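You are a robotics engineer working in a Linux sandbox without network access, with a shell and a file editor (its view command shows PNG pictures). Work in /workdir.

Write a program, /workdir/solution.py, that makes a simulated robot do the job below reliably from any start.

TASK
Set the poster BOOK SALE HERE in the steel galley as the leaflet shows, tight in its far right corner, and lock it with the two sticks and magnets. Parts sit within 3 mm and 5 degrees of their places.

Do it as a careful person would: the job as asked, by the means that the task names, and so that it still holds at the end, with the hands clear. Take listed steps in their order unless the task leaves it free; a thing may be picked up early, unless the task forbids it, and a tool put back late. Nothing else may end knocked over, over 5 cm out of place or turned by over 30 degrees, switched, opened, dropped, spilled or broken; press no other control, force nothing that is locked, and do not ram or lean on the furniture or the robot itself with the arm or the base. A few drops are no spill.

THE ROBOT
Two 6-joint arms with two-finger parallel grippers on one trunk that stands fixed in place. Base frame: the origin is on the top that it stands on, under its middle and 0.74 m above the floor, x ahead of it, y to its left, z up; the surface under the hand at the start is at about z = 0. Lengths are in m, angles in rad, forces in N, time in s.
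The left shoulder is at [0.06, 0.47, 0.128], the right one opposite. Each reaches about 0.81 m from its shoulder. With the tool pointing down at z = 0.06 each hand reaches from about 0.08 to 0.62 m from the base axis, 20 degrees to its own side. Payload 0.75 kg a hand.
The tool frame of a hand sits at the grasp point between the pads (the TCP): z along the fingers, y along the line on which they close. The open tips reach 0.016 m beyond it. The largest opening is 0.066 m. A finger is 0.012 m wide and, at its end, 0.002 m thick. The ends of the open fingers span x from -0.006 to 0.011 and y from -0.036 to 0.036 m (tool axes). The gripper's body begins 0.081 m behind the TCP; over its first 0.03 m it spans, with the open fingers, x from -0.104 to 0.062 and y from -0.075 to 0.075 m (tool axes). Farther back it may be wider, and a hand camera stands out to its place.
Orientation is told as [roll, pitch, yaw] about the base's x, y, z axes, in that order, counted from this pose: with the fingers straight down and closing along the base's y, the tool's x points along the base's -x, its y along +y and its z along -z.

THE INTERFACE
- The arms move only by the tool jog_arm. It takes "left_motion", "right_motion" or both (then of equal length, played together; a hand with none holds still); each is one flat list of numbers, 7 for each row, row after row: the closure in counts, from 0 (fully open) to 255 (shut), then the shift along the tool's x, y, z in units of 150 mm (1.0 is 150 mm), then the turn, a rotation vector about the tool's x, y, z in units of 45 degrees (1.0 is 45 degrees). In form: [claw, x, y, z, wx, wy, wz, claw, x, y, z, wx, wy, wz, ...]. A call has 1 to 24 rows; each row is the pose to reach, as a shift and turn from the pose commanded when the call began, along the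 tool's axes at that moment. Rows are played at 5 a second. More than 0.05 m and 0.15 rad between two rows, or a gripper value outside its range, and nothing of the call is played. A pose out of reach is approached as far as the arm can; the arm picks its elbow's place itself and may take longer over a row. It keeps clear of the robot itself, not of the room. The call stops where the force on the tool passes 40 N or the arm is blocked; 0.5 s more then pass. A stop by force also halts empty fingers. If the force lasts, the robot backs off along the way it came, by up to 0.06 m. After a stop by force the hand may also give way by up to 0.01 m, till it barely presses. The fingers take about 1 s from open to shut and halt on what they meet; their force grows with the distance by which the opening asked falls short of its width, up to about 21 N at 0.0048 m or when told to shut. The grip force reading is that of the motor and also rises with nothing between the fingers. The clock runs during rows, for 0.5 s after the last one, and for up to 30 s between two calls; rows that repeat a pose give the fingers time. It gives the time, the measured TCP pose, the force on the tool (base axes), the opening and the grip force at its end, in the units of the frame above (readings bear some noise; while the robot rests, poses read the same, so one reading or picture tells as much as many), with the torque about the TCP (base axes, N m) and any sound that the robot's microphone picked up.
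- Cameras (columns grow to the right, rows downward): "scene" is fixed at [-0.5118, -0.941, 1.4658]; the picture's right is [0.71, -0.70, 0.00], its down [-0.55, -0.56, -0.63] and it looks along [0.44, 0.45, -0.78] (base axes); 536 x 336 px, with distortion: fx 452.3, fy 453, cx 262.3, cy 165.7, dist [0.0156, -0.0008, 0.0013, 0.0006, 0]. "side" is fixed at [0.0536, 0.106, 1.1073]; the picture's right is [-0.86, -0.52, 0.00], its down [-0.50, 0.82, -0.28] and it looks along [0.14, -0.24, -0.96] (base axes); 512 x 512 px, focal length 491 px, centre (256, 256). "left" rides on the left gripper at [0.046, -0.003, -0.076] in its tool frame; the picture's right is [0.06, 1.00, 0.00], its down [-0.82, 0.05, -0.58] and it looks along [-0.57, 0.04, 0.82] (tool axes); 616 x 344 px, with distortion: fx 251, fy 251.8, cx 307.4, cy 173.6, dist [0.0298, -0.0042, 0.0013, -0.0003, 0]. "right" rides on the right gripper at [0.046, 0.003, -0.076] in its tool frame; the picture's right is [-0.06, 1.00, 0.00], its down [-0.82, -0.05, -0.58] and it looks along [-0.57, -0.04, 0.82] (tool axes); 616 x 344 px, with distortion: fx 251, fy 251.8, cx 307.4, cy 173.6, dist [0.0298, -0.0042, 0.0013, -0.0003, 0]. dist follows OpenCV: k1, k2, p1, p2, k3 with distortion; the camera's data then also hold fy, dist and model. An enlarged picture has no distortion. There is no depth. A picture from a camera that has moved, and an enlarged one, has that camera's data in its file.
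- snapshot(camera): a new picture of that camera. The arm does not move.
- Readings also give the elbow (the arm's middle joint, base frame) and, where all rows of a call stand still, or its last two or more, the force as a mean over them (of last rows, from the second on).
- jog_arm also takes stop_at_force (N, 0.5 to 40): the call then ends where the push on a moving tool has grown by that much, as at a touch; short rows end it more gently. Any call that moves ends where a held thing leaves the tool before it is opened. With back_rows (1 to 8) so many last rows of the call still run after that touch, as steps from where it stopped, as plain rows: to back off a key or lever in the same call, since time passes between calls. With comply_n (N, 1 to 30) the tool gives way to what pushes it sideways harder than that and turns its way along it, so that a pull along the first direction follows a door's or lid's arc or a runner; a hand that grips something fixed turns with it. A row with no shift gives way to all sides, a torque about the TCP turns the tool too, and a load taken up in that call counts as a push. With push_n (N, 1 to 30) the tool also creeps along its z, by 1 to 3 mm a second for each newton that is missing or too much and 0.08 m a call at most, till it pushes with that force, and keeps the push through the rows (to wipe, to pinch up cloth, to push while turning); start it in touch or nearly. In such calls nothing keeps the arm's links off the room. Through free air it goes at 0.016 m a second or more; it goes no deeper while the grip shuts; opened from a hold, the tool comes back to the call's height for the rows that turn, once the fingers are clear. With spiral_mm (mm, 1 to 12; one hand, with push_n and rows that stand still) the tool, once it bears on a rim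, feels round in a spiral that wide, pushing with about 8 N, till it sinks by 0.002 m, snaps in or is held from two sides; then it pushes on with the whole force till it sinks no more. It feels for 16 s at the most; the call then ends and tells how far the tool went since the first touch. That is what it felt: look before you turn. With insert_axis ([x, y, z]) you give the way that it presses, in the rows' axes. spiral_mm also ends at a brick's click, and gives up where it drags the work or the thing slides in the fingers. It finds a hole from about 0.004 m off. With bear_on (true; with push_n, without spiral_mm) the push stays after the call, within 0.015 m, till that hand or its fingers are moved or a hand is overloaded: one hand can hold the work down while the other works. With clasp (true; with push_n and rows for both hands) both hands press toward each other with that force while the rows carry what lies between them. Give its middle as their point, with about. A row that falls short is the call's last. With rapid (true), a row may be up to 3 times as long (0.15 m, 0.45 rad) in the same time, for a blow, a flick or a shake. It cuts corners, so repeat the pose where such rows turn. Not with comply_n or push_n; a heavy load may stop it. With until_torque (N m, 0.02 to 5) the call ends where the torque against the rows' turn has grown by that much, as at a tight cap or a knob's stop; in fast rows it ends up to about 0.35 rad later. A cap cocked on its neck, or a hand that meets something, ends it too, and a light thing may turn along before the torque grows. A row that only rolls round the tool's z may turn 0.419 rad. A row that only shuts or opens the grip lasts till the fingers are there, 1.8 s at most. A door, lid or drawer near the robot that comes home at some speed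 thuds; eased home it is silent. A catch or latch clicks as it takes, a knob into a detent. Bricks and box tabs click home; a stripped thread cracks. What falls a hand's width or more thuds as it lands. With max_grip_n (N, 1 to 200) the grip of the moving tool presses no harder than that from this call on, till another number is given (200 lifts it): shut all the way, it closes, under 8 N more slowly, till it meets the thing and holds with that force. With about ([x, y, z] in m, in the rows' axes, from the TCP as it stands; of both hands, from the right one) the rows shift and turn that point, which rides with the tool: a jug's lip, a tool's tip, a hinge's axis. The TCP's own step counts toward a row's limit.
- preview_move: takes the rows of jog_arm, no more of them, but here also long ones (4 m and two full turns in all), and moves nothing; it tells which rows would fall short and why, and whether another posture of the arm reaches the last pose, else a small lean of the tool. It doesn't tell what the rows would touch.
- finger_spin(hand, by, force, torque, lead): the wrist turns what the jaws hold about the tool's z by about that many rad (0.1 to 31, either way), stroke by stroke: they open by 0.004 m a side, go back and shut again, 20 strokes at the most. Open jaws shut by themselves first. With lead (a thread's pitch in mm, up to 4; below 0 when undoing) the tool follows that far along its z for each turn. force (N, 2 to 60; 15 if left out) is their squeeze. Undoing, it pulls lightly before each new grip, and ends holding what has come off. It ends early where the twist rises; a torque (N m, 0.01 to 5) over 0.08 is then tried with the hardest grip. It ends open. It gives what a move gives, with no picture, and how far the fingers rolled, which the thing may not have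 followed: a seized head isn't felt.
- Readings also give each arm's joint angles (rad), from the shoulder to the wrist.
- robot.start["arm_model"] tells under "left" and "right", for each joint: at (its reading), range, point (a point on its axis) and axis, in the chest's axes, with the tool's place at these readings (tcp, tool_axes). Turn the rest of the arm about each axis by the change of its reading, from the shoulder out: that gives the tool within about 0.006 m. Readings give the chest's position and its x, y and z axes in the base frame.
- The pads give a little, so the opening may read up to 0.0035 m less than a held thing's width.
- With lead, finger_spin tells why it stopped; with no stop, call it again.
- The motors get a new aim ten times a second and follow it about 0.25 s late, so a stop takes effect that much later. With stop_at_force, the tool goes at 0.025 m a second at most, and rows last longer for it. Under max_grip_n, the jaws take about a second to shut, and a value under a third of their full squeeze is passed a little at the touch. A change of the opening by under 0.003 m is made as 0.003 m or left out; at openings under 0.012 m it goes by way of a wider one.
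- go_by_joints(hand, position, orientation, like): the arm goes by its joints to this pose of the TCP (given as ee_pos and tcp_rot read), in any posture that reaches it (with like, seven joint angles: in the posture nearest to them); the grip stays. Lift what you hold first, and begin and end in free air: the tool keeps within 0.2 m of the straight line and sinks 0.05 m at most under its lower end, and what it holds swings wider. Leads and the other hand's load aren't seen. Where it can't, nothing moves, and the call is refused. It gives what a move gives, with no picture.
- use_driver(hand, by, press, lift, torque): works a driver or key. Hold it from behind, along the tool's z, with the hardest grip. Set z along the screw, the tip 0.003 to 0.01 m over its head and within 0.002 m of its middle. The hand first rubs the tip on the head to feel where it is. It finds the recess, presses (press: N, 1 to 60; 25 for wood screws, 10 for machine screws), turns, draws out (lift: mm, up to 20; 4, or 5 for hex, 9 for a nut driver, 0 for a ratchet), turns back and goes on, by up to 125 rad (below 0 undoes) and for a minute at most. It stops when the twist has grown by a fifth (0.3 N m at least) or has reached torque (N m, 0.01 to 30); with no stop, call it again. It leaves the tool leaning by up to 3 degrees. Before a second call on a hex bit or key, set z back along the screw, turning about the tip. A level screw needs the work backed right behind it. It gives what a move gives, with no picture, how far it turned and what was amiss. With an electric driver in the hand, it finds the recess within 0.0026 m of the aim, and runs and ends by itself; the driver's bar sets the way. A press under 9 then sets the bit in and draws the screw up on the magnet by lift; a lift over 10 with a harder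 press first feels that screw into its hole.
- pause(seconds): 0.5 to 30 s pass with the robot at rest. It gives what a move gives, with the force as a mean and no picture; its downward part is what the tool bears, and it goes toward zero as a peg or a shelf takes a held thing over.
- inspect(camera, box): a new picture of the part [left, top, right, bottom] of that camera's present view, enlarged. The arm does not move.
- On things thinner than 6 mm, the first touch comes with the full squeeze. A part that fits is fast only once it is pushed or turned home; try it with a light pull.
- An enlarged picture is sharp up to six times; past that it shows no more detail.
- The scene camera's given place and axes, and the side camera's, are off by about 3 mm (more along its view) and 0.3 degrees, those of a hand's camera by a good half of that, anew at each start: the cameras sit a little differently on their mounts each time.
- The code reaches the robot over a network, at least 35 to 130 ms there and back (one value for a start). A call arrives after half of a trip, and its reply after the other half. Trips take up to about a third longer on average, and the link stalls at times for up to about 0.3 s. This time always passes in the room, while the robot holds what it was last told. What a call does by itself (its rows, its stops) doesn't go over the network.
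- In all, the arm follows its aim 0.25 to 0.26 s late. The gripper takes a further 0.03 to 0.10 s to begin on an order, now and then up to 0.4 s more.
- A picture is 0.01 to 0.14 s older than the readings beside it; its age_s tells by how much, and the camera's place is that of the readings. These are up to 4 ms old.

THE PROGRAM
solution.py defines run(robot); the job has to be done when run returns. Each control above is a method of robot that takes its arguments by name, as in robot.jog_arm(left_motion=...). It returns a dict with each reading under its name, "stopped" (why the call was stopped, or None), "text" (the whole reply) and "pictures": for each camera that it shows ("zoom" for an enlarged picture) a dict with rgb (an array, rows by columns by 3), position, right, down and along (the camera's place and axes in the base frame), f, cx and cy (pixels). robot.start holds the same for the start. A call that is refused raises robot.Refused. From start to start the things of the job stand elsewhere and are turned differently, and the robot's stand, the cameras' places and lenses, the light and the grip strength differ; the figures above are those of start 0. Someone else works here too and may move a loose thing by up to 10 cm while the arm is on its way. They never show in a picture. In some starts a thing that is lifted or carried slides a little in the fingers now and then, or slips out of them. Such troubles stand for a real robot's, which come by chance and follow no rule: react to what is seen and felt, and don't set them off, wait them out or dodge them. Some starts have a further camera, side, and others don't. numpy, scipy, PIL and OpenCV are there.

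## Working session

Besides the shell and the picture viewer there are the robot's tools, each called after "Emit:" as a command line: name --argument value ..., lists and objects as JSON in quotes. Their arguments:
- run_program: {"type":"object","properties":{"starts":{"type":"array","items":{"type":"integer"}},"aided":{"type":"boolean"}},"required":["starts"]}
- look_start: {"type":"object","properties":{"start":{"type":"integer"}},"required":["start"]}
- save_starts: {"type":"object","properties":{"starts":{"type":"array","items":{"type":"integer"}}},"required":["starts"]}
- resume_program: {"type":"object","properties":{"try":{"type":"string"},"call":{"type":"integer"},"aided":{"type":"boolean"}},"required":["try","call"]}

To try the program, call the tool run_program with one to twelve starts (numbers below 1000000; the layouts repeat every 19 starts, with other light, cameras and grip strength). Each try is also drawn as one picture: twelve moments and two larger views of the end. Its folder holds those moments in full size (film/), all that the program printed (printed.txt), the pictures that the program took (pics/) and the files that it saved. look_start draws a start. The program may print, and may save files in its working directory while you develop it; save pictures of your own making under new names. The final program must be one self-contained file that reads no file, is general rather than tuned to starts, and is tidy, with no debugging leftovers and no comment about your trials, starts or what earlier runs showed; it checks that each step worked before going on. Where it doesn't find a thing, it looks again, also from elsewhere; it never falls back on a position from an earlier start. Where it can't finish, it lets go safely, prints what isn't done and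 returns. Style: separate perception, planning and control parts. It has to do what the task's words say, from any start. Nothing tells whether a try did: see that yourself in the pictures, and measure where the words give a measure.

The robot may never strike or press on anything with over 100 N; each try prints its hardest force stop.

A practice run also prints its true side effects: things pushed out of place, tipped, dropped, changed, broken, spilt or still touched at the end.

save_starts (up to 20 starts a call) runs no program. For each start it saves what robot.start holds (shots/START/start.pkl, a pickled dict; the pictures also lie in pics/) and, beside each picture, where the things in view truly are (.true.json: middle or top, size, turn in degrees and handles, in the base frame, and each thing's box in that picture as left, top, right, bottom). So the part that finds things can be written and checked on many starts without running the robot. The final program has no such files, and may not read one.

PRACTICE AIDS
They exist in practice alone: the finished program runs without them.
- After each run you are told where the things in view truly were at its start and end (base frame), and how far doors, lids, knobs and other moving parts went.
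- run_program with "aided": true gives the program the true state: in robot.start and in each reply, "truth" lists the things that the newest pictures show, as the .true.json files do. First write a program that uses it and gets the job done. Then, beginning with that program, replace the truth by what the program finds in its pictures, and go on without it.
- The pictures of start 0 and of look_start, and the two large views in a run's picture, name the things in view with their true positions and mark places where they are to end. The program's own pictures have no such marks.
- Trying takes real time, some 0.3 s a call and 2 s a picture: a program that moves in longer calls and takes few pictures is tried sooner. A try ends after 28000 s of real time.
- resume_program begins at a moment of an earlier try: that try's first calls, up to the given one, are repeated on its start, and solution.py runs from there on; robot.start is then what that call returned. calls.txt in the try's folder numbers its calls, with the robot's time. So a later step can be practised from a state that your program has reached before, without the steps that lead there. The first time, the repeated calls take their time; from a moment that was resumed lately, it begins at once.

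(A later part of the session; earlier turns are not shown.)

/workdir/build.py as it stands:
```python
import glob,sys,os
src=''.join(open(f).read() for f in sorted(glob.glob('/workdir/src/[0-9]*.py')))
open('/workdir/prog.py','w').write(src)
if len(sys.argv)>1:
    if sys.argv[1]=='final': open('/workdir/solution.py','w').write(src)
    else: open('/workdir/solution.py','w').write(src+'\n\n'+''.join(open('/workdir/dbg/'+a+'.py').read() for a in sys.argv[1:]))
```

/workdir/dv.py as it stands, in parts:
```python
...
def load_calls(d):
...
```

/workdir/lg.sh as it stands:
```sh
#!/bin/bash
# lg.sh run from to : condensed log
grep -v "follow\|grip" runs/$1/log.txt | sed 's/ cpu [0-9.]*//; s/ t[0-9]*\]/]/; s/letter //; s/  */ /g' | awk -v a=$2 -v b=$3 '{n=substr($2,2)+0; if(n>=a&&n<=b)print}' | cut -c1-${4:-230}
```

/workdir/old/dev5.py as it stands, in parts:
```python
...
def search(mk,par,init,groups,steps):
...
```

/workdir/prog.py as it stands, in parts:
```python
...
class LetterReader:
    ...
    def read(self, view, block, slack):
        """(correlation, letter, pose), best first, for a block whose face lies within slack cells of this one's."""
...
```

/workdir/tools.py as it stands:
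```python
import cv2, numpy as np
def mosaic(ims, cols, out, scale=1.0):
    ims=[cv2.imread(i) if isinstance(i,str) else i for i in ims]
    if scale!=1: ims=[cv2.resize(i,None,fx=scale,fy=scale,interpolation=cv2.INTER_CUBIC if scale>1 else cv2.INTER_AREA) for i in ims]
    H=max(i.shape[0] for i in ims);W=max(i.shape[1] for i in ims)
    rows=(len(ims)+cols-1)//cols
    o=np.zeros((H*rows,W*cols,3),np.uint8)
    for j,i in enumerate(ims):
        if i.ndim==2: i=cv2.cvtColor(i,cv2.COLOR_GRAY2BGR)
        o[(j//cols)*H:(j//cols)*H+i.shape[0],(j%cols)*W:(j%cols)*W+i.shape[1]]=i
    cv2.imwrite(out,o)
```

```bash
cd /workdir; cat > fc.py <<'E'
# fc.py run a b : forces and sounds of calls a..b
from dv import *
import re
start,calls=load_calls('runs/'+sys.argv[1])
for i in range(int(sys.argv[2]),int(sys.argv[3])+1):
    n,kw,r=calls[i-1]
    if isinstance(r,str) or n=='snapshot': print(i,n); continue
    h='left' if 'left_motion' in kw or kw.get('hand')=='left' else 'right'
    rows=np.reshape(kw.get(h+'_motion',[]),(-1,7))
    print(i,n,h[0],'rows',len(rows),'pos',np.array(r[h+'_ee_pos'])*1e3,'F',r[h+'_ft_force'],'T',r[h+'_wrist_torque'],[l for l in r['text'].split('\n') if re.search('sound|heard|click|thud|stopped',l)])
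E
python fc.py 014_start21 566 572; python fc.py 014_start21 588 593; echo; python fc.py 014_start17 539 541;  python fc.py 014_start17 570 583; echo; python fc.py 014_start33 622 626;  python fc.py 014_start33 658 661; python fc.py 014_start33 675 677; python - <<'E'
from dv import *
start,calls=load_calls('runs/014_start17'); print(calls[570][2]['text']); print(np.reshape(calls[570][1]['left_motion'],(-1,7))[:,1:4]*150)
E
```

```text
566 jog_arm l rows 5 pos [351.2 112.3  70.6] F [-1.1, 0.0, -1.5] T [0.16, 0.0, 0.07] []
567 jog_arm l rows 5 pos [350.5 111.8  48.6] F [-0.9, 1.1, -3.9] T [-0.2, -0.09, -0.12] []
568 jog_arm l rows 4 pos [351.1 111.8  50. ] F [1.1, -3.3, -0.8] T [0.1, 0.04, 0.06] []
569 jog_arm l rows 8 pos [352.7 107.4  48.6] F [-4.1, 12.5, 1.6] T [-0.19, -0.22, -0.19] []
570 jog_arm l rows 1 pos [351.4 104.9  48.5] F [-3.1, 7.7, 0.0] T [0.21, -0.06, 0.15] []
571 jog_arm l rows 6 pos [352.5 105.4  98.7] F [2.8, -7.3, 1.1] T [0.24, 0.09, 0.14] []
572 jog_arm l rows 1 pos [352.8 105.9  98.8] F [0.6, 0.4, -0.4] T [-0.2, -0.07, -0.11] []
588 jog_arm l rows 5 pos [360.  120.8  71.4] F [-4.0, 5.8, -3.4] T [-0.25, -0.09, -0.01] []
589 jog_arm l rows 5 pos [360.6 119.5  51.4] F [-1.8, 2.0, -1.8] T [-0.24, -0.11, -0.04] []
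590 jog_arm l rows 8 pos [360.8 114.1  47.8] F [3.8, -1.6, 6.7] T [0.33, 0.51, -0.01] []
591 jog_arm l rows 1 pos [360.9 111.1  47.8] F [2.4, -3.5, 0.3] T [0.22, 0.21, 0.01] []
592 jog_arm l rows 6 pos [360.9 111.6  96. ] F [-1.5, 1.2, -1.8] T [0.04, -0.05, 0.02] []
593 jog_arm l rows 1 pos [361.  111.7  96.2] F [0.6, -0.9, -0.6] T [0.14, 0.03, 0.03] []

539 jog_arm r rows 5 pos [258.1 -71.7  71.5] F [-0.1, -1.7, -1.9] T [0.03, 0.09, -0.01] []
540 jog_arm r rows 5 pos [258.1 -71.9  51.5] F [-0.9, -2.4, -2.1] T [0.01, 0.04, -0.03] []
541 jog_arm r rows 8 pos [266.6 -72.3  49.2] F [-2.4, -3.9, 0.2] T [-0.2, 0.09, 0.07] []
570 jog_arm l rows 5 pos [365.3  39.5  67.8] F [-4.2, 7.0, -3.8] T [-0.09, 0.06, 0.05] []
571 jog_arm l rows 5 pos [364.6  35.6  45.9] F [-0.8, -0.6, 1.0] T [-0.08, -0.13, -0.06] ['stopped in row 5 (left hand): the force on the tool passed its limit at 40 N (the readings are from after the stop); the commanded pose is now the measured one']
572 jog_arm l rows 1 pos [362.5  38.3  62.8] F [-0.9, 0.4, -8.2] T [-0.13, -0.2, -0.02] []
573 go_by_joints l rows 0 pos [362.4  38.   64.5] F [3.4, -6.4, 0.6] T [0.28, 0.08, 0.01] []
574 jog_arm l rows 5 pos [362.   38.7  90.3] F [4.3, -6.1, 0.3] T [0.28, 0.03, 0.05] []
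575 jog_arm l rows 4 pos [365.6  38.8  88.8] F [-2.4, 3.2, -3.1] T [-0.06, -0.07, -0.02] []
576 snapshot
577 jog_arm l rows 5 pos [364.4  39.6  67.2] F [4.9, -7.9, 0.3] T [0.05, 0.01, -0.01] []
578 jog_arm l rows 5 pos [363.9  41.3  46.4] F [-1.1, 2.6, -2.9] T [-0.21, -0.07, -0.08] []
579 jog_arm l rows 4 pos [363.4  40.8  46.2] F [5.1, -10.2, -1.9] T [-0.04, 0.09, 0.06] []
580 jog_arm l rows 4 pos [363.5  41.3  47.6] F [-2.2, 2.7, -3.0] T [-0.18, -0.17, -0.06] []
581 jog_arm l rows 8 pos [364.4  35.2  46.1] F [-6.8, 13.5, -1.2] T [-0.11, -0.08, 0.05] []
582 jog_arm l rows 1 pos [365.   34.4  46.5] F [-7.1, 11.3, -0.6] T [0.29, 0.09, 0.05] []
583 jog_arm l rows 6 pos [365.   33.5  94.4] F [7.2, -11.8, 1.7] T [0.26, 0.07, 0.06] []

622 jog_arm r rows 5 pos [233.6 -68.4  59.6] F [-2.3, -5.4, -3.1] T [0.29, -0.05, 0.18] []
623 jog_arm r rows 5 pos [233.8 -69.1  36.9] F [-0.3, 2.5, -0.4] T [-0.31, -0.1, -0.17] []
624 jog_arm r rows 6 pos [241.2 -66.4  33.5] F [-4.0, -4.7, 1.2] T [0.2, 0.03, 0.08] ['stopped in row 5 (right hand): the force on the tool passed its limit at 40 N (the readings are from after the stop); the commanded pose is now the measured one']
625 jog_arm r rows 2 pos [239.6 -70.9  74.5] F [-1.1, -1.5, -7.4] T [0.26, -0.04, 0.14] []
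626 go_by_joints r rows 0 pos [239.8 -70.6  75.4] F [1.5, 3.9, 0.2] T [-0.26, 0.1, -0.15] []
658 jog_arm l rows 5 pos [360.4  35.8  68. ] F [-0.4, 0.0, -1.9] T [0.07, -0.04, -0.02] []
659 jog_arm l rows 5 pos [360.7  36.1  49.2] F [-0.6, 1.5, -1.3] T [0.04, 0.11, 0.04] []
660 jog_arm l rows 8 pos [362.7  27.3  48.7] F [-0.3, 1.3, 2.0] T [0.05, 0.07, -0.02] []
661 jog_arm l rows 1 pos [362.6  27.3  48.7] F [-0.2, 0.9, 1.4] T [0.2, 0.09, 0.0] []
675 jog_arm l rows 5 pos [374.2  51.6  37.7] F [4.9, -3.8, -0.6] T [0.06, 0.27, -0.09] []
676 jog_arm l rows 6 pos [374.2  41.9  37.9] F [3.0, -3.2, 0.1] T [0.04, -0.05, -0.01] ['stopped in row 6 (left hand): the force on the tool passed its limit at 40 N (the readings are from after the stop); the commanded pose is now the measured one']
677 jog_arm l rows 2 pos [371.4  44.7  73.2] F [-1.9, 1.4, -7.6] T [-0.19, -0.11, 0.06] []
t: 1042.1
left_ee_pos: [0.3646, 0.0356, 0.0459]
left_tcp_rot: [0.005, 0.187, -3.077]
left_ft_force: [-0.8, -0.6, 1.0]
left_wrist_torque: [-0.08, -0.13, -0.06]
left_finger_gap: 0.0071
left_grasp_force: 33.3
left_joint angles: [1.021, 0.635, 0.0, 1.248, -0.178, 1.171, -1.997]
left_elbow: [0.178, 0.2779, 0.3339]
right_ee_pos: [0.2619, -0.4664, 0.2031]
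right_tcp_rot: [0.013, -0.004, 0.012]
right_ft_force: [0.0, -0.1, 0.2]
right_wrist_torque: [0.05, 0.0, 0.0]
right_finger_gap: 0.0657
right_grasp_force: 0.0
right_joint angles: [0.005, -0.524, 0.0, 2.143, 0.012, 1.518, -0.009]
right_elbow: [-0.0381, -0.4709, 0.4181]
left joints allow a turn about the tool's z of: [1.047, -5.061]
chest position: [-0.0002, -0.0002, 0.128]
chest axes: [[1.0, 0.0, 0.0001], [0.0, 1.0, 0.0], [-0.0001, 0.0, 1.0]]
stops so far: 1, the hardest at 40 N
stopped in row 5 (left hand): the force on the tool passed its limit at 40 N (the readings are from after the stop); the commanded pose is now the measured one
[[-4.31 -3.64 14.11]
 [-6.98 -3.08 28.29]
 [-7.52 -3.1  33.11]
 [-7.52 -3.1  33.11]
 [-3.46 -0.21 19.55]]
```

```bash
cd /workdir; cat > mg.py <<'E'
# mg.py runs... : every set-down of a magnet in the galley
import sys,re,numpy as np
def vec(s): return np.array(s.split(),float)
for d in sys.argv[1:]:
    L=open(d+'/log.txt').read().split('\n'); plan=''; 
    for i,l in enumerate(L):
        if ' plan ' in l: plan=l
        if 'magnet' in plan.split('cost')[0] and 'RECOVER' in l and 'force' in l and 'plan None' not in L[i-1]: print(d[5:],l[:14],'   FORCE STOP in',plan.split(']')[1][:40], '| last:',L[i-1].split('] ',1)[1][:100])
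        if 'magnet FETCH' in plan and ' F gap' in l:
            lo=re.search(r'miss \[([^\]]*)\]',L[i-1]); m=re.search(r'miss \[([^\]]*)\]',l)
            pre=[x for x in L[:i] if ' look ' in x][-1]; post=[x for x in L[i:] if ' look ' in x][0]
            f0,f1=[vec(re.search(r'fix \[([^\]]*)\]',x).group(1)) for x in (pre,post)]
            ld=re.search(r'load \[([^\]]*)\]',pre)
            print(d[5:],l[:14],plan.split('plan the ')[1][:4],'low',vec(lo.group(1)),'end',vec(m.group(1)),'dfix',(f1-f0).round(1),'->',post.split(';')[-2])
E
python mg.py runs/014_start* runs/012_start{5,6,7,8,10,12}
```

```text
014_start1 [512 p123 t921 foot low [ 0.1  0.6 -1.1] end [-1.7 -1.8  4.7] dfix [-0.2 -0.3 -0.1] ->  magn -0.1 -0.6 0.0 s0.83
014_start1 [619 p141 t112 side low [ 0.1  0.1 -0.8] end [0.5 1.3 4.9] dfix [-0.2  0.2 -0.8] ->  magn -0.2 -0.1 0.0 s0.81
014_start11 [573 p146 t992 foot low [-0.5 -0.7 -1.1] end [-1.3 -0.3  3.5] dfix [-0.1  0.5  0. ] ->  magn -0.0 -1.2 -0.3 s0.77
014_start11 [590 p149 t102 side low [-0.1  0.5  0.1] end [0.8 4.5 4.6] dfix [ 0.2 -1.   0.2] ->  magn 0.3 0.5 -1.4 s0.70
014_start13 [536 p129 t986 foot low [0.3 2.1 3.1] end [-2.5  4.6  8.3] dfix [-0.4  0.6  0.1] ->  magn -0.1 -0.3 -0.0 s0.79
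014_start13 [557 p133 t102 side low [-0.6  0.3 -0.3] end [0.3 3.  4.7] dfix [ 0.3  0.1 -0.5] ->  magn 1.4 -0.0 -0.1 s0.82
014_start15 [507 p122 t910 foot low [-0.4  0.4  0.4] end [-2.3  0.1  3.7] dfix [-0.1 -0.1 -0.3] ->  magn -0.2 2.1 -0.1 s0.72
014_start15 [520 p124 t928 foot low [-0.8  0.3  0.3] end [-2.1 -0.4  2.5] dfix [-0.4  0.6 -0.6] ->  magn -0.2 0.2 -0.3 s0.74
014_start15 [538 p127 t960 side low [-0.   0.3 -0.6] end [0.8 1.6 3.5] dfix [ 0.4  0.2 -0.5] ->  magn 1.0 0.4 -0.6 s0.78
014_start16 [579 p136 t106 foot low [0.3 0.6 0.6] end [-2.3  0.6  3.7] dfix [ 0.1  0.5 -0.3] ->  magn 0.1 -1.2 -0.3 s0.75
014_start16 [597 p139 t109 side low [ 0.7 -0.9 -0.9] end [0.8 1.5 4.8] dfix [ 0.5 -0.1 -0.5] ->  magn 2.3 0.1 0.0 s0.90
014_start17 [541 p137 t990 foot low [-0.2 -0.9 -0.1] end [-0.7 -1.2  3.6] dfix [-0.6  0.5 -0.5] ->  magn -0.2 -1.6 -0.7 s0.71
014_start17 [555 p139 t101 foot low [-0.2  0.1 -0.9] end [-0.9 -0.4  2.4] dfix [-0.2 -0.6 -0.4] ->  magn -0.4 -0.9 -0.1 s0.76
014_start17 [571 p142 t104    FORCE STOP in  plan the side magnet FETCH left cost 0. | last:    follow l [  0.2   1.9 -22.7] to [375.4  23.9  55.9] miss [-0.2  1.6 -0.7] rot 0.2  gap 7.1
014_start17 [581 p143 t105 side low [-0.4  0.8 -0.6] end [0.5 3.9 3.9] dfix [ 0.3 -0.1 -0.3] ->  magn 0.3 0.0 0.2 s0.88
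014_start18 [501 p119 t903 foot low [-0.2 -1.  -0.4] end [-2.3  0.6  4.5] dfix [-0.4  0.4 -0.1] ->  magn 0.1 -1.6 0.0 s0.78
014_start18 [517 p121 t927 foot low [ 0.1 -0.1 -0.3] end [-2.3  0.2  2.2] dfix [-0.1  0.9 -0.1] ->  magn -0.1 0.3 0.1 s0.77
014_start18 [534 p124 t961 side low [-0.1  0.6 -0.3] end [0.6 2.6 5.2] dfix [ 0.1 -0.3 -0.4] ->  magn 1.4 -0.1 0.3 s0.81
014_start19 [578 p138 t104 foot low [-0.3 -0.7 -0. ] end [-3.4 -0.2  2.9] dfix [ 0.2  0.3 -0.3] ->  magn -0.1 0.2 0.1 s0.79
014_start19 [599 p141 t108 side low [-0.   0.5 -2. ] end [1.5 1.1 3.9] dfix [ 0.5  0.1 -0.7] ->  magn 1.5 0.0 0.1 s0.87
014_start21 [533 p127 t977 foot low [-0.4 -0.9  0.1] end [-1.6 -0.7  3.5] dfix [-0.  -0.4  0.1] ->  magn -0.1 -1.3 0.0 s0.81
014_start21 [569 p133 t104 side low [ 0.1  0.6 -1.2] end [1.7 5.4 3.5] dfix [ 3.  -2.1  0. ] ->  magn 4.2 0.0 0.3 s0.87
014_start21 [590 p137 t108 side low [ 0.2 -0.3 -0.6] end [0.3 3.5 1.8] dfix [-0.2  0.   0.3] ->  magn -0.7 0.3 -1.1 s0.70
014_start23 [573 p153 t100 foot low [-0.9 -0.6 -0.4] end [-1.6 -0.3  2.7] dfix [0.5 0.3 0. ] ->  magn -0.1 1.4 0.1 s0.79
014_start23 [590 p156 t103 side low [ 0.8 -0.4  0.1] end [1.4 2.4 3.8] dfix [ 0.  -0.4 -0.5] ->  magn -0.2 0.4 -0.7 s0.84
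014_start33 [615 p151 t107 foot low [ 0.3 -0.1 -1.4] end [-1.5  2.1  3.6] dfix [-0.3 -0.4 -0.7] ->  magn -1.2 1.0 0.6 s0.65
014_start33 [624 p153 t108    FORCE STOP in  plan the foot magnet PUSH right cost 0. | last:    follow r [ -0.   -0.2 -23.7] to [243.4 -71.7  18.4] miss [-0.1 -0.3  0.8] rot 0.2  gap 25.9
014_start33 [643 p157 t112 foot low [-0.5 -0.4 -0.4] end [-0.6  0.4  2. ] dfix [-0.3 -0.2  0. ] ->  magn -0.1 0.2 -0.2 s0.79
014_start33 [660 p160 t115 side low [-0.4  0.2 -0.3] end [1.5 0.4 5.2] dfix [ 0.4  0.1 -0.4] ->  magn 0.7 0.2 0.3 s0.81
014_start33 [676 p163 t118    FORCE STOP in  plan the side magnet PUSH left cost 1.9 | last:    follow l [ -0.4  -0.3 -22.9] to [372.6  42.8  18.1] miss [ 0.9 -0.4 -0.3] rot 0.2  gap 26.0
014_start33 [683 p164 t119    FORCE STOP in  plan the side magnet PUSH left cost 3.3 | last:    follow l [ -0.3   0.7 -24.6] to [372.6  42.2  18.1] miss [0.  1.1 0.9] rot 0.2  gap 26.0
014_start33 [722 p173 t127 side low [ 0.4 -0.8  2.6] end [2.3 0.3 8.5] dfix [ 0.1  0.1 -0.4] ->  magn -0.1 0.2 0.4 s0.80
014_start9 [645 p141 t108 foot low [ 0.4  0.2 -1.1] end [-1.6  0.8  3.4] dfix [-0.1 -0.6 -0.2] ->  magn -0.0 1.8 -0.2 s0.78
014_start9 [666 p145 t112 foot low [-0.2  0.1 -0.8] end [-4.2  0.7  2.1] dfix [ 0.1  0.5 -0.2] ->  magn 0.1 4.9 0.1 s0.81
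014_start9 [726 p160 t124 foot low [-1.  -0.1 -0.2] end [-3.5  1.   1.9] dfix [-0.5 -0.1 -0.5] ->  magn 0.1 2.7 0.0 s0.76
014_start9 [739 p162 t126 foot low [0.8 0.2 0.4] end [-3.8  0.8  2. ] dfix [ 0.  -0.8 -0.1] ->  magn 0.1 2.6 0.1 s0.84
014_start9 [810 p184 t140 foot low [-0.1  0.   0.1] end [-3.3  1.6  2.3] dfix [-0.4  0.2 -0.5] ->  magn 0.1 1.1 0.0 s0.80
014_start9 [845 p193 t147 side low [ 0.2  0.3 -1.3] end [1.2 1.3 4.4] dfix [-0.2  0.1 -0.4] ->  magn 2.3 0.2 -0.3 s0.76
014_start9 [868 p197 t151 side low [ 0.1 -0.2  1.2] end [1.  1.2 2.1] dfix [ 0.7 -0.1  0. ] ->  magn 1.2 0.4 -0.7 s0.81
012_start5 [542 p132 t984 foot low [-0.4  0.3 -0.3] end [-3.4 -2.2  3.7] dfix [ 0.1 -0.1 -0.7] ->  magn -0.2 -2.7 0.1 s0.79
012_start5 [556 p134 t100 foot low [ 0.2 -0.9  0.2] end [-2.9 -1.4  2.4] dfix [ 0.1 -0.1 -0.3] ->  magn -0.3 -1.6 -0.0 s0.82
012_start5 [569 p136 t102 foot low [ 0.4 -0.4 -0.8] end [-3.1 -0.4  1.9] dfix [ 0.1  0.5 -0.1] ->  magn -0.5 -0.5 -0.0 s0.80
012_start5 [603 p142 t108 side low [-0.8  0.9 -0.7] end [0.9 3.8 4. ] dfix [ 1.3 -0.7 -0.2] ->  magn 0.4 0.0 0.1 s0.80
012_start6 [600 p153 t110 foot low [-1.2 -0.3 -0.8] end [-1.6 -0.   3.1] dfix [-0.2  0.7 -0.1] ->  magn -0.1 -1.3 -0.9 s0.73
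012_start6 [617 p156 t113 side low [-0.6  1.  -0. ] end [1.5 3.2 3.2] dfix [ 0.3 -0.2 -0.4] ->  magn 2.1 0.3 -1.0 s0.79
012_start6 [638 p160 t117 side low [0.2 0.1 0.2] end [1.3 3.4 1.8] dfix [ 0.4 -0.3  0.1] ->  magn 1.7 0.4 -0.9 s0.80
012_start6 [659 p164 t121 side low [ 0.3  0.3 -0.3] end [-0.3  3.4  2.2] dfix [ 0.2  0.1 -0.2] ->  magn 0.2 0.1 -0.2 s0.79
012_start7 [532 p131 t948 foot low [ 0.5  0.8 -0.4] end [-2.  -0.8  4.2] dfix [-0.2 -0.4 -0.4] ->  magn -0.3 -0.0 -0.0 s0.79
012_start7 [565 p137 t101 side low [-0.   0.1 -0.7] end [1.2 1.6 4.8] dfix [ 0.   0.1 -1. ] ->  magn 0.0 -0.0 0.4 s0.79
012_start8 [541 p131 t101 foot low [-0.4  0.5 -1.3] end [-1.  -0.7  4.4] dfix [-0.3  0.6 -0.7] ->  magn -0.2 0.1 0.2 s0.77
012_start8 [576 p137 t108 side low [-0.2 -0.3 -0.4] end [-0.2  4.   4.4] dfix [ 0.3 -0.5  0.5] ->  magn -1.5 0.4 -0.8 s0.65
012_start10 [616 p151 t111 foot low [-0.4 -0.9  0.4] end [-3.5  1.7  3.4] dfix [-0.2  0.4 -0.4] ->  magn -0.1 3.1 -0.2 s0.84
012_start10 [629 p153 t113    FORCE STOP in  plan the foot magnet FETCH right cost 2 | last:    follow r [ -0.4   0.8 -18.2] to [262.9 -70.   36. ] miss [ 0.7 -0.1 -0.1] rot 0.1  gap 7.1
012_start10 [638 p154 t114 foot low [ 0.3  0.2 -0.9] end [-3.5 -0.1 -1.2] dfix [-0.5 -0.3 -0.7] ->  magn -0.2 3.4 -0.1 s0.84
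012_start10 [723 p174 t133 foot low [ 0.  -0.1  0.3] end [-2.7  1.   2.2] dfix [-0.2  0.5 -0.1] ->  magn 0.2 1.3 -0.1 s0.83
012_start10 [740 p177 t136 side low [0.1 0.  0.1] end [1.4 2.6 4. ] dfix [ 0.5 -0.5 -0.1] ->  magn 3.4 0.0 0.0 s0.79
012_start10 [760 p181 t140 side low [0.3 1.  0.2] end [1.4 2.2 2. ] dfix [ 0.9  0.3 -0.1] ->  magn 2.4 0.3 -0.1 s0.71
012_start10 [790 p187 t147 side low [1.8 0.5 1.7] end [1.4 2.  1.9] dfix [ 0.   0.3 -0.5] ->  magn 0.8 0.2 -0.8 s0.75
012_start12 [587 p139 t106 foot low [ 0.3 -0.2 -1.1] end [-3.2  0.3  4. ] dfix [-0.7  1.   0.1] ->  magn -0.1 1.6 -0.2 s0.77
012_start12 [600 p141 t108 foot low [-1.   0.3  0.4] end [-2.9 -0.6  2.3] dfix [-0.3 -0.1 -0.3] ->  magn -0.0 -0.6 0.1 s0.81
012_start12 [634 p147 t114 side low [-0.  -0.2  0.9] end [1.1 3.5 4.2] dfix [ 1.4 -2.  -0.8] ->  magn 6.5 0.1 0.3 s0.83
012_start12 [658 p151 t119 side low [-0.1  0.3 -1. ] end [0.6 1.6 4. ] dfix [ 0.6 -0.2 -0.5] ->  magn 0.8 0.1 0.1 s0.84
```

```bash
cd /workdir; ./lg.sh 014_start9 128 196 190 | sed 's/fix //' | awk '!seen[$0]++'
```

```text
[591 p128] look r [ 0.6 0.5 -0.4] 0.2 | R 0.0 -0.2 -0.1 s0.96; E 0.1 0.1 -0.2 s0.94; foot -0.0 -0.2 -0.1 s0.98;
[591 p128] plan the side stick FETCH right cost 1.1 side stick(393 -282 17 y-87 t0 s0.80 b0.6) w 20 gap 44 lean 7
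[593 p129] look r [-0.5 1.6 -1.3] 0.4 | R 0.0 -0.2 -0.1 s0.82; E 0.1 0.1 -0.2 s0.82; foot -0.0 -0.2 -0.1 s0.98;
[593 p129] plan the side stick FETCH right cost 0.3 side stick(393 -282 17 y-87 t0 s0.98 b1.6) w 20 gap 44 lean 7
[600 p130] look r [ 0.5 0.9 -0.2] 0.2 load [-0.4 0.4 2. ] [-0.1 -0.5 -0.6] s0.96 | R -0.1 -0.2 -0.2 s0.90; E 0.0 0.2 -0.1 s0.93; foot 0.3 -0.1 -0.1 s0.95;
[611 p131] look r [ 0.3 1.1 -0.4] 0.2 | E -0.1 0.3 -0.1 s0.94; foot 0.3 -0.1 -0.1 s0.95; side -0.1 14.3 -0.3 s0.97;
[611 p131] plan the foot stick LOOK right cost 0.7
[613 p132] look r [ 0.6 0.7 -0.1] 0.2 | E 0.0 0.3 -0.1 s0.94; foot 0.0 -0.1 -0.1 s0.98; side -0.1 14.3 -0.3 s0.86;
[613 p132] plan the side stick PUSH left cost 0.8 [-0. -1. 0.] gap 60 lean 26 ['side stick']
[616 p133] look l [-0.6 0.3 0. ] 0.2 | E 0.0 0.2 -0.1 s0.94; foot 0.0 -0.1 -0.1 s0.98; side 0.0 14.3 -0.3 s0.89;
[616 p133] plan the side stick PUSH left cost 0.0 [-0. -1. 0.] gap 60 lean 26 ['side stick']
[622 p134] look l [-0.5 1.1 0. ] 0.2 | E -0.1 0.1 0.1 s0.91; foot 0.0 -0.1 -0.1 s0.98; side 0.2 0.7 0.1 s0.86;
[622 p134] plan the foot stick LOOK right cost 0.7
[625 p135] look r [ 0.6 0.7 -0. ] 0.3 | E 0.0 -0.1 -0.0 s0.96; foot 0.0 -0.1 -0.0 s0.97; side 0.1 0.9 -0.0 s0.65;
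[625 p135] plan 1 (B) of BOOK LOOK right cost 0.7
[627 p136] look r [ 0.5 -0.5 -1.6] 0.5 | E 0.0 -0.1 -0.0 s0.96; foot 0.3 -0.5 0.1 s1.00; side 0.1 0.9 -0.0 s0.65;
[627 p136] plan 3 (O) of BOOK LOOK right cost 0.4
[629 p137] look r [ 0.3 -0.9 -1. ] 0.4 | E -0.5 -0.5 0.4 s0.91; foot 0.3 -0.6 0.2 s1.00; side 0.1 0.9 -0.0 s0.65;
[629 p137] plan the strip after SALE LOOK right cost 0.6
[631 p138] look r [ 0.3 -1.1 -0.2] 0.1 | E -0.3 -0.3 0.2 s0.86; foot -0.0 -0.7 -0.1 s0.78; side 0.1 0.9 -0.0 s0.65;
[631 p138] plan the side stick LOOK right cost 0.6
[633 p139] look r [ 0.3 -1. -0.3] 0.2 | E -0.3 -0.3 0.2 s0.86; foot -0.0 -0.5 -0.1 s0.88; side 0.0 -0.3 0.1 s0.93;
[633 p139] plan the foot magnet FETCH right cost 0.8 magnet(421 -395 23 y123 t0 s0.88 b0.0) w 8 gap 32 lean -0
[635 p140] look r [ 2. -2. -1.5] 0.3 | E -0.3 -0.3 0.2 s0.86; foot -0.0 -0.5 -0.1 s0.88; side 0.0 -0.3 0.1 s0.93;
[635 p140] plan the foot magnet FETCH right cost 0.0 magnet(420 -395 23 y123 t0 s0.80 b0.0) w 8 gap 32 lean -0
[641 p141] look r [ 0.9 -0.8 -0.1] 0.2 load [-1. 0. -0.4] [0.2 0.9 0.2] s0.71 | E -0.3 -2.7 0.2 s0.85; foot 0.3 -0.5 0.2 s0.61; side 0.0 -0.3 0.1 s0.93;
[649 p142] look r [ 0.8 -1.4 -0.3] 0.5 | foot 0.3 0.5 -0.1 s0.80; side 0.0 -0.3 0.1 s0.93; magn -0.0 1.8 -0.2 s0.78;
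[649 p142] plan 4 (E) of HERE LOOK left cost 0.7
[652 p143] look l [-1.2 1.1 -0.5] 0.2 | foot 0.2 0.4 -0.0 s0.85; side -0.1 -0.1 -0.1 s0.94; magn -0.1 1.8 -0.2 s0.69;
[652 p143] plan the foot magnet FETCH right cost 2.8 magnet(268 -70 27 y90 t0 s0.69 b0.0) w 8 gap 16 lean -0
[655 p144] look r [-1.2 0. -0. ] 0.5 | foot 0.3 0.2 -0.1 s0.78; side -0.1 -0.1 -0.1 s0.90; magn 0.1 2.5 -0.1 s0.80;
[655 p144] plan the foot magnet FETCH right cost 2.1 magnet(268 -69 27 y90 t0 s0.80 b0.0) w 8 gap 16 lean -0
[661 p145] look r [-1.4 -0.7 0.1] 0.5 load [-2.9 0. -0.9] [ 0. 0.1 -0.2] s0.65 | E -0.0 -0.0 0.2 s0.95; foot 0.5 0.2 -0.1 s0.61; side -0.1 -0.1 -0.1 s0.90;
[670 p146] look r [-1.3 -0.2 -0.1] 0.5 | foot 0.5 2.7 -0.2 s0.82; side -5.5 0.8 -0.4 s0.92; magn 0.1 4.9 0.1 s0.81;
[670 p146] plan the foot stick LOOK right cost 0.7
[672 p147] look r [-1.3 -0.2 -0.2] 0.4 | foot 0.4 2.9 -0.1 s0.93; side -6.1 0.8 -0.8 s0.96; magn -0.1 4.8 -0.0 s0.78;
[672 p147] plan the foot stick LOOK right cost 0.7
[674 p148] look r [-0.9 -0.1 -0.4] 0.4 | foot 0.3 3.1 -0.1 s0.97; side -6.2 0.9 -1.1 s0.71; magn -0.3 4.7 0.0 s0.75;
[674 p148] plan the foot stick LOOK left cost 0.7
[677 p149] look l [-0.9 0.8 -1.1] 0.3 | foot 0.2 3.2 -0.1 s0.98; side -6.2 1.0 -1.1 s0.74; magn -0.4 4.7 0.0 s0.79;
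[677 p149] plan the foot stick PUSH left cost 24.0 [-0. -1. 0.] gap 0 lean 22 ['foot stick']
[680 p150] look l [-1.4 0.4 -0.5] 0.1 | foot 0.2 3.3 -0.1 s0.84; side -6.0 1.4 -0.7 s0.85; magn -0.4 4.4 0.0 s0.87;
[680 p150] plan the foot stick PUSH left cost 21.9 [-0. -1. 0.] gap 0 lean 22 ['foot stick']
[686 p151] look l [-1.4 0.2 -0.6] 0.1 | foot 0.1 -0.2 0.3 s0.90; side -3.1 1.2 0.1 s0.87; magn -0.5 2.8 0.4 s0.85;
[686 p151] plan the side stick LOOK left cost 0.7
[689 p152] look l [-1.2 0.6 -0.2] 0.2 | foot 0.1 -0.2 0.3 s0.90; side -2.7 1.3 -0.1 s0.95; magn -0.5 2.8 0.4 s0.85;
[689 p152] plan the side stick LOOK right cost 0.7
[692 p153] look r [ 0.3 -1.4 -0.3] 0.2 | foot 0.1 -0.2 0.3 s0.90; side -2.6 1.0 -0.1 s0.79; magn -0.5 2.8 0.4 s0.85;
[692 p153] plan the side stick LOOK right cost 0.8
[695 p154] look r [-1.2 -1.1 0.2] 0.4 | foot 0.2 0.0 0.3 s0.90; side -2.6 0.9 -0.0 s0.85; magn -0.6 2.9 0.3 s0.82;
[695 p154] plan the side stick PUSH right cost 1.8 [ 1. -0. 0.] gap 0 lean 26 ['side stick']
[698 p155] look r [-0.4 0.9 0.8] 0.3 | foot 0.1 0.0 0.2 s0.47; side -2.6 0.9 -0.0 s0.85; magn -0.3 2.9 0.3 s0.75;
[698 p155] plan the side stick PUSH right cost 1.0 [ 1. -0. 0.] gap 0 lean 26 ['side stick']
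[704 p156] look r [-0.3 1.2 0.6] 0.3 | foot -0.1 0.0 0.2 s0.48; side -0.6 0.6 -0.3 s0.83; magn -0.0 3.1 0.3 s0.72;
[704 p156] plan the strip after SALE LOOK left cost 0.7
[707 p157] look l [-1.4 0.2 -0.7] 0.2 | foot 0.1 -0.3 -0.1 s0.99; side -0.3 0.9 -0.3 s0.86; magn -0.2 3.2 0.3 s0.87;
[707 p157] plan the foot magnet FETCH right cost 2.9 magnet(268 -68 27 y90 t0 s0.87 b0.0) w 8 gap 16 lean -0
[710 p158] look r [-1.3 -0.3 -0.1] 0.4 | foot 0.5 -0.5 -0.1 s0.79; side -0.3 0.9 -0.3 s0.86; magn 0.1 4.7 0.0 s0.78;
[710 p158] plan the foot magnet FETCH right cost 2.0 magnet(268 -67 27 y90 t0 s0.78 b0.0) w 8 gap 16 lean -0
[717 p159] look r [-0.6 0.7 0.5] 0.6 load [-0.5 0.1 -1.2] [ 0.3 0.9 -0.4] s0.63 | E -0.1 0.8 -0.3 s0.92; foot 0.5 -0.5 -0.1 s0.36; side -0.3 0.9 -0.3 s0.86;
[720 p159] RECOVER "something is in the hand's way"
[723 p160] look r [-0.7 0.8 0.3] 0.5 load [-0.3 -0.1 -0.3] [ 0.2 1.6 -0.4] s0.58 | E -0.1 0.8 -0.3 s0.92; foot 0.5 -0.5 -0.1 s0.30; side -0.3 0.9 -0.3 s0.86;
[730 p161] look r [-1.2 0.7 -0.2] 0.4 | foot 0.5 0.1 -0.1 s0.81; side -0.6 0.9 -0.3 s0.91; magn 0.1 2.7 0.0 s0.76;
[730 p161] plan the foot magnet FETCH right cost 2.1 magnet(268 -69 27 y90 t0 s0.76 b0.0) w 8 gap 16 lean -0
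[736 p162] look r [-0.7 1. -0. ] 0.5 load [-2. 0.1 -1.1] [-0.1 0.5 -0.4] s0.60 | E -0.0 1.4 0.2 s0.94; foot 0.7 0.1 -0.0 s0.64; side -0.6 0.9 -0.3 s0.91;
[743 p163] look r [-0.7 0.2 -0.1] 0.4 | foot 0.5 4.5 -0.1 s0.79; side -1.5 1.9 -0.9 s0.77; magn 0.1 2.6 0.1 s0.84;
[743 p163] plan 4 (K) of BOOK LOOK left cost 0.7
[746 p164] look l [-0.7 0.2 -0.7] 0.3 | foot 0.5 4.8 -0.0 s0.94; side -2.4 2.9 0.2 s0.56; magn 0.1 2.6 0.1 s0.74;
[746 p164] plan 4 (E) of HERE LOOK left cost 0.7
[748 p165] look l [-0.8 0.9 -0.3] 0.2 | foot 0.3 5.1 0.0 s0.88; side -3.3 6.0 -1.8 s0.84; magn 0.0 2.5 0.2 s0.67;
[748 p165] plan 3 (R) of HERE LOOK left cost 0.2
[750 p166] look l [-0.9 1.1 -0.7] 0.3 | foot 0.1 5.3 -0.0 s0.76; side -3.3 5.9 -1.9 s0.94; magn -0.2 2.4 0.2 s0.80;
[750 p166] plan 3 (R) of HERE LOOK right cost 0.7
[753 p167] look r [ 0.8 0.7 -0.8] 0.2 | foot -0.2 5.3 0.1 s0.73; side -3.3 5.8 -2.0 s0.83; magn -0.2 2.4 0.2 s0.80;
[753 p167] plan 3 (R) of HERE LOOK right cost 0.7
[755 p168] look r [ 1. -0.6 -0.2] 0.3 | foot -0.1 5.3 0.1 s0.74; side -3.3 5.8 -2.0 s0.83; magn -0.2 2.4 0.2 s0.81;
[755 p168] plan 2 (E) of HERE LOOK right cost 0.2
[757 p169] look r [ 0.9 -0.8 -0.4] 0.3 | foot -0.1 5.4 0.0 s0.76; side -3.3 5.8 -2.0 s0.83; magn -0.4 2.4 0.1 s0.71;
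[757 p169] plan 2 (E) of HERE LOOK right cost 0.7
[759 p170] look r [ 0.6 0.5 -1.1] 0.1 | foot -0.2 5.3 -0.0 s0.64; side -3.3 5.8 -2.1 s0.86; magn -0.4 2.4 0.1 s0.71;
[759 p170] plan 2 (E) of HERE LOOK left cost 0.7
[762 p171] look l [-1.1 0.9 -0.8] 0.2 | foot -0.2 5.4 -0.1 s0.81; side -3.4 5.8 -2.1 s0.95; magn -0.5 2.4 0.1 s0.85;
[762 p171] plan 2 (E) of HERE PUSH left cost 0.8 [-0. -1. 0.] gap 46 lean 26 ['E', 'side stick']
[765 p172] look l [-0.6 0.7 -0.2] 0.1 | foot -0.2 5.4 -0.1 s0.84; side -3.4 5.8 -2.1 s0.93; magn -0.5 2.3 0.1 s0.84;
[765 p172] plan 2 (E) of HERE PUSH left cost 0.0 [-0. -1. 0.] gap 46 lean 26 ['E', 'side stick']
[771 p173] look l [-0.6 2.5 -0.1] 0.1 | foot -0.1 3.8 0.0 s0.88; side -3.2 1.4 0.2 s0.91; magn -0.8 1.5 0.0 s0.87;
[771 p173] plan 3 (O) of BOOK LOOK right cost 0.7
[774 p174] look r [ 0.6 -0.2 -0.6] 0.5 | foot 0.0 2.5 -0.0 s0.99; side -3.2 1.4 0.2 s0.91; magn -0.9 1.6 0.0 s0.77;
[774 p174] plan the strip after SALE LOOK right cost 0.6
[776 p175] look r [ 0.6 -0.8 -0.1] 0.2 | foot 0.1 2.1 0.1 s0.99; side -3.2 1.4 0.2 s0.91; magn -1.2 2.0 0.1 s0.62;
[776 p175] plan the foot stick LOOK right cost 0.4
[778 p176] look r [ 0.7 -0.6 0.1] 0.3 | foot 0.1 2.0 0.0 s0.96; side -3.2 1.4 0.2 s0.91; magn -0.6 2.3 0.1 s0.77;
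[778 p176] plan the foot stick LOOK right cost 0.7
[780 p177] look r [ 0.3 0.6 -0.6] 0.2 | foot -0.0 1.8 -0.0 s0.96; side -3.3 1.3 0.4 s0.75; magn -0.7 2.3 0.0 s0.78;
[780 p177] plan the side stick LOOK left cost 0.7
[783 p178] look l [-0.7 1.2 -0.1] 0.1 | foot -0.0 1.8 -0.0 s0.96; side -3.2 0.6 -0.0 s0.87; magn -0.7 2.3 0.0 s0.78;
[783 p178] plan the side stick LOOK right cost 0.7
[786 p179] look r [ 0.7 -0.8 -0.1] 0.3 | foot -0.0 1.8 -0.0 s0.96; side -3.2 0.3 0.1 s0.98; magn -0.7 2.3 0.0 s0.78;
[786 p179] plan the side stick LOOK right cost 0.8
[789 p180] look r [-0.7 -0.6 0.1] 0.4 | foot -0.0 1.8 0.0 s0.86; side -3.1 0.2 0.2 s0.95; magn -0.7 2.3 0.0 s0.76;
[789 p180] plan the side stick PUSH right cost 5.3 [ 1. -0. 0.] gap 0 lean 22 ['side stick']
[792 p181] look r [0.2 1.6 0.5] 0.1 | foot -0.1 1.8 -0.0 s0.54; side -3.1 0.2 0.2 s0.89; magn -0.6 2.2 0.1 s0.79;
[792 p181] plan the side stick PUSH right cost 4.7 [ 1. -0. 0.] gap 0 lean 22 ['side stick']
[798 p182] look r [0. 1.6 0.6] 0.1 | foot -0.4 1.8 -0.1 s0.57; side -0.9 0.1 0.0 s0.85; magn -0.3 1.9 0.1 s0.73;
[798 p182] plan the foot magnet FETCH right cost 2.8 magnet(268 -69 27 y90 t0 s0.73 b0.0) w 8 gap 16 lean -0
[800 p183] look r [-1.1 0.4 -0.4] 0.4 | foot 0.5 1.4 -0.0 s0.79; side -0.7 -0.0 0.0 s0.89; magn 0.0 2.6 0.1 s0.82;
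[800 p183] plan the foot magnet FETCH right cost 2.0 magnet(268 -69 27 y90 t0 s0.82 b0.0) w 8 gap 16 lean -0
[806 p184] look r [-0.5 1.4 0.1] 0.5 load [-0.6 -0. 0.6] [-0.6 0.5 0.1] s0.70 | E -0.1 0.0 -0.2 s0.92; foot 0.6 1.4 -0.1 s0.69; side -0.7 -0.0 0.0 s0.89;
[814 p185] look r [-0.9 1.6 -0.4] 0.4 | foot 0.5 2.0 -0.1 s0.80; side -2.2 -0.0 -0.0 s0.93; magn 0.1 1.1 0.0 s0.80;
[814 p185] plan the foot stick LOOK right cost 0.7
[816 p186] look r [-0.9 1.7 -0.3] 0.4 | foot 0.4 2.2 -0.1 s0.94; side -3.4 -0.0 -0.2 s0.87; magn -0.1 1.0 -0.0 s0.81;
[816 p186] plan the foot stick LOOK right cost 0.7
[818 p187] look r [-0.6 1.5 -0.3] 0.4 | foot 0.3 2.3 -0.1 s0.96; side -4.2 0.1 -0.4 s0.75; magn -0.2 0.8 0.0 s0.77;
[818 p187] plan the foot stick LOOK left cost 0.7
[821 p188] look l [-1. 2.4 -1.1] 0.3 | foot 0.3 2.3 -0.0 s0.95; side -4.6 0.2 -0.5 s0.80; magn -0.4 0.8 0.0 s0.82;
[821 p188] plan the foot stick PUSH left cost 14.7 [-0. -1. 0.] gap 0 lean 26 ['foot stick']
[824 p189] look l [-0.7 2.2 -0.2] 0.2 | foot 0.2 2.4 -0.0 s0.85; side -4.9 0.6 -0.2 s0.86; magn -0.4 0.5 0.1 s0.85;
[824 p189] plan the foot stick PUSH left cost 16.3 [-0. -1. 0.] gap 0 lean 26 ['foot stick']
[830 p190] look l [-1. 1.9 -0.5] 0.1 | foot 0.2 -0.0 0.3 s0.89; side -2.8 0.4 0.2 s0.84; magn -0.5 -1.3 0.4 s0.86;
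[830 p190] plan the side stick LOOK left cost 0.7
[833 p191] look l [-0.4 2.1 -0.3] 0.2 | foot 0.2 -0.0 0.3 s0.89; side -2.5 0.3 -0.2 s0.84; magn -0.5 -1.3 0.4 s0.86;
[833 p191] plan the side magnet FETCH left cost 1.1 magnet(393 261 23 y97 t0 s0.86 b0.0) w 8 gap 32 lean -14
[835 p192] look l [ 0.2 2.2 -0.4] 0.1 | foot 0.2 -0.0 0.3 s0.89; side -2.5 0.3 -0.2 s0.84; magn -0.5 -1.3 0.4 s0.86;
[835 p192] plan the side magnet FETCH left cost 0.4 magnet(393 259 23 y97 t0 s0.94 b0.0) w 8 gap 32 lean -14
[842 p193] look l [-0.7 1.4 -0.6] 0.3 load [ 0.9 0.1 -2.5] [-0.5 1.5 0.1] s0.84 | foot 0.2 -0.0 0.3 s0.89; side -2.5 0.3 -0.2 s0.84; magn -0.5 -1.3 0.4 s0.86;
[849 p194] look l [-0.9 1.5 -1. ] 0.3 | side -2.3 -0.0 -0.3 s0.75; magn -0.6 -1.3 0.4 s0.87; magn 2.3 0.2 -0.3 s0.76;
[849 p194] plan the strip after SALE LOOK left cost 0.7
[852 p195] look l [-0.8 2.1 -0.7] 0.2 | side -2.3 0.1 -0.3 s0.75; magn -0.8 -1.0 0.4 s0.75; magn 2.3 0.3 -0.3 s0.79;
[852 p195] plan the side magnet FETCH left cost 4.3 magnet(373 21 27 y180 t0 s0.79 b0.0) w 8 gap 16 lean -7
[855 p196] look l [-0.7 1.4 -0.6] 0.2 | side -2.2 0.1 -0.3 s0.78; magn -0.8 -1.0 0.4 s0.78; magn 2.2 0.4 -0.4 s0.76;
[855 p196] plan the side magnet FETCH left cost 3.5 magnet(373 21 27 y180 t0 s0.76 b0.0) w 8 gap 16 lean -7
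```

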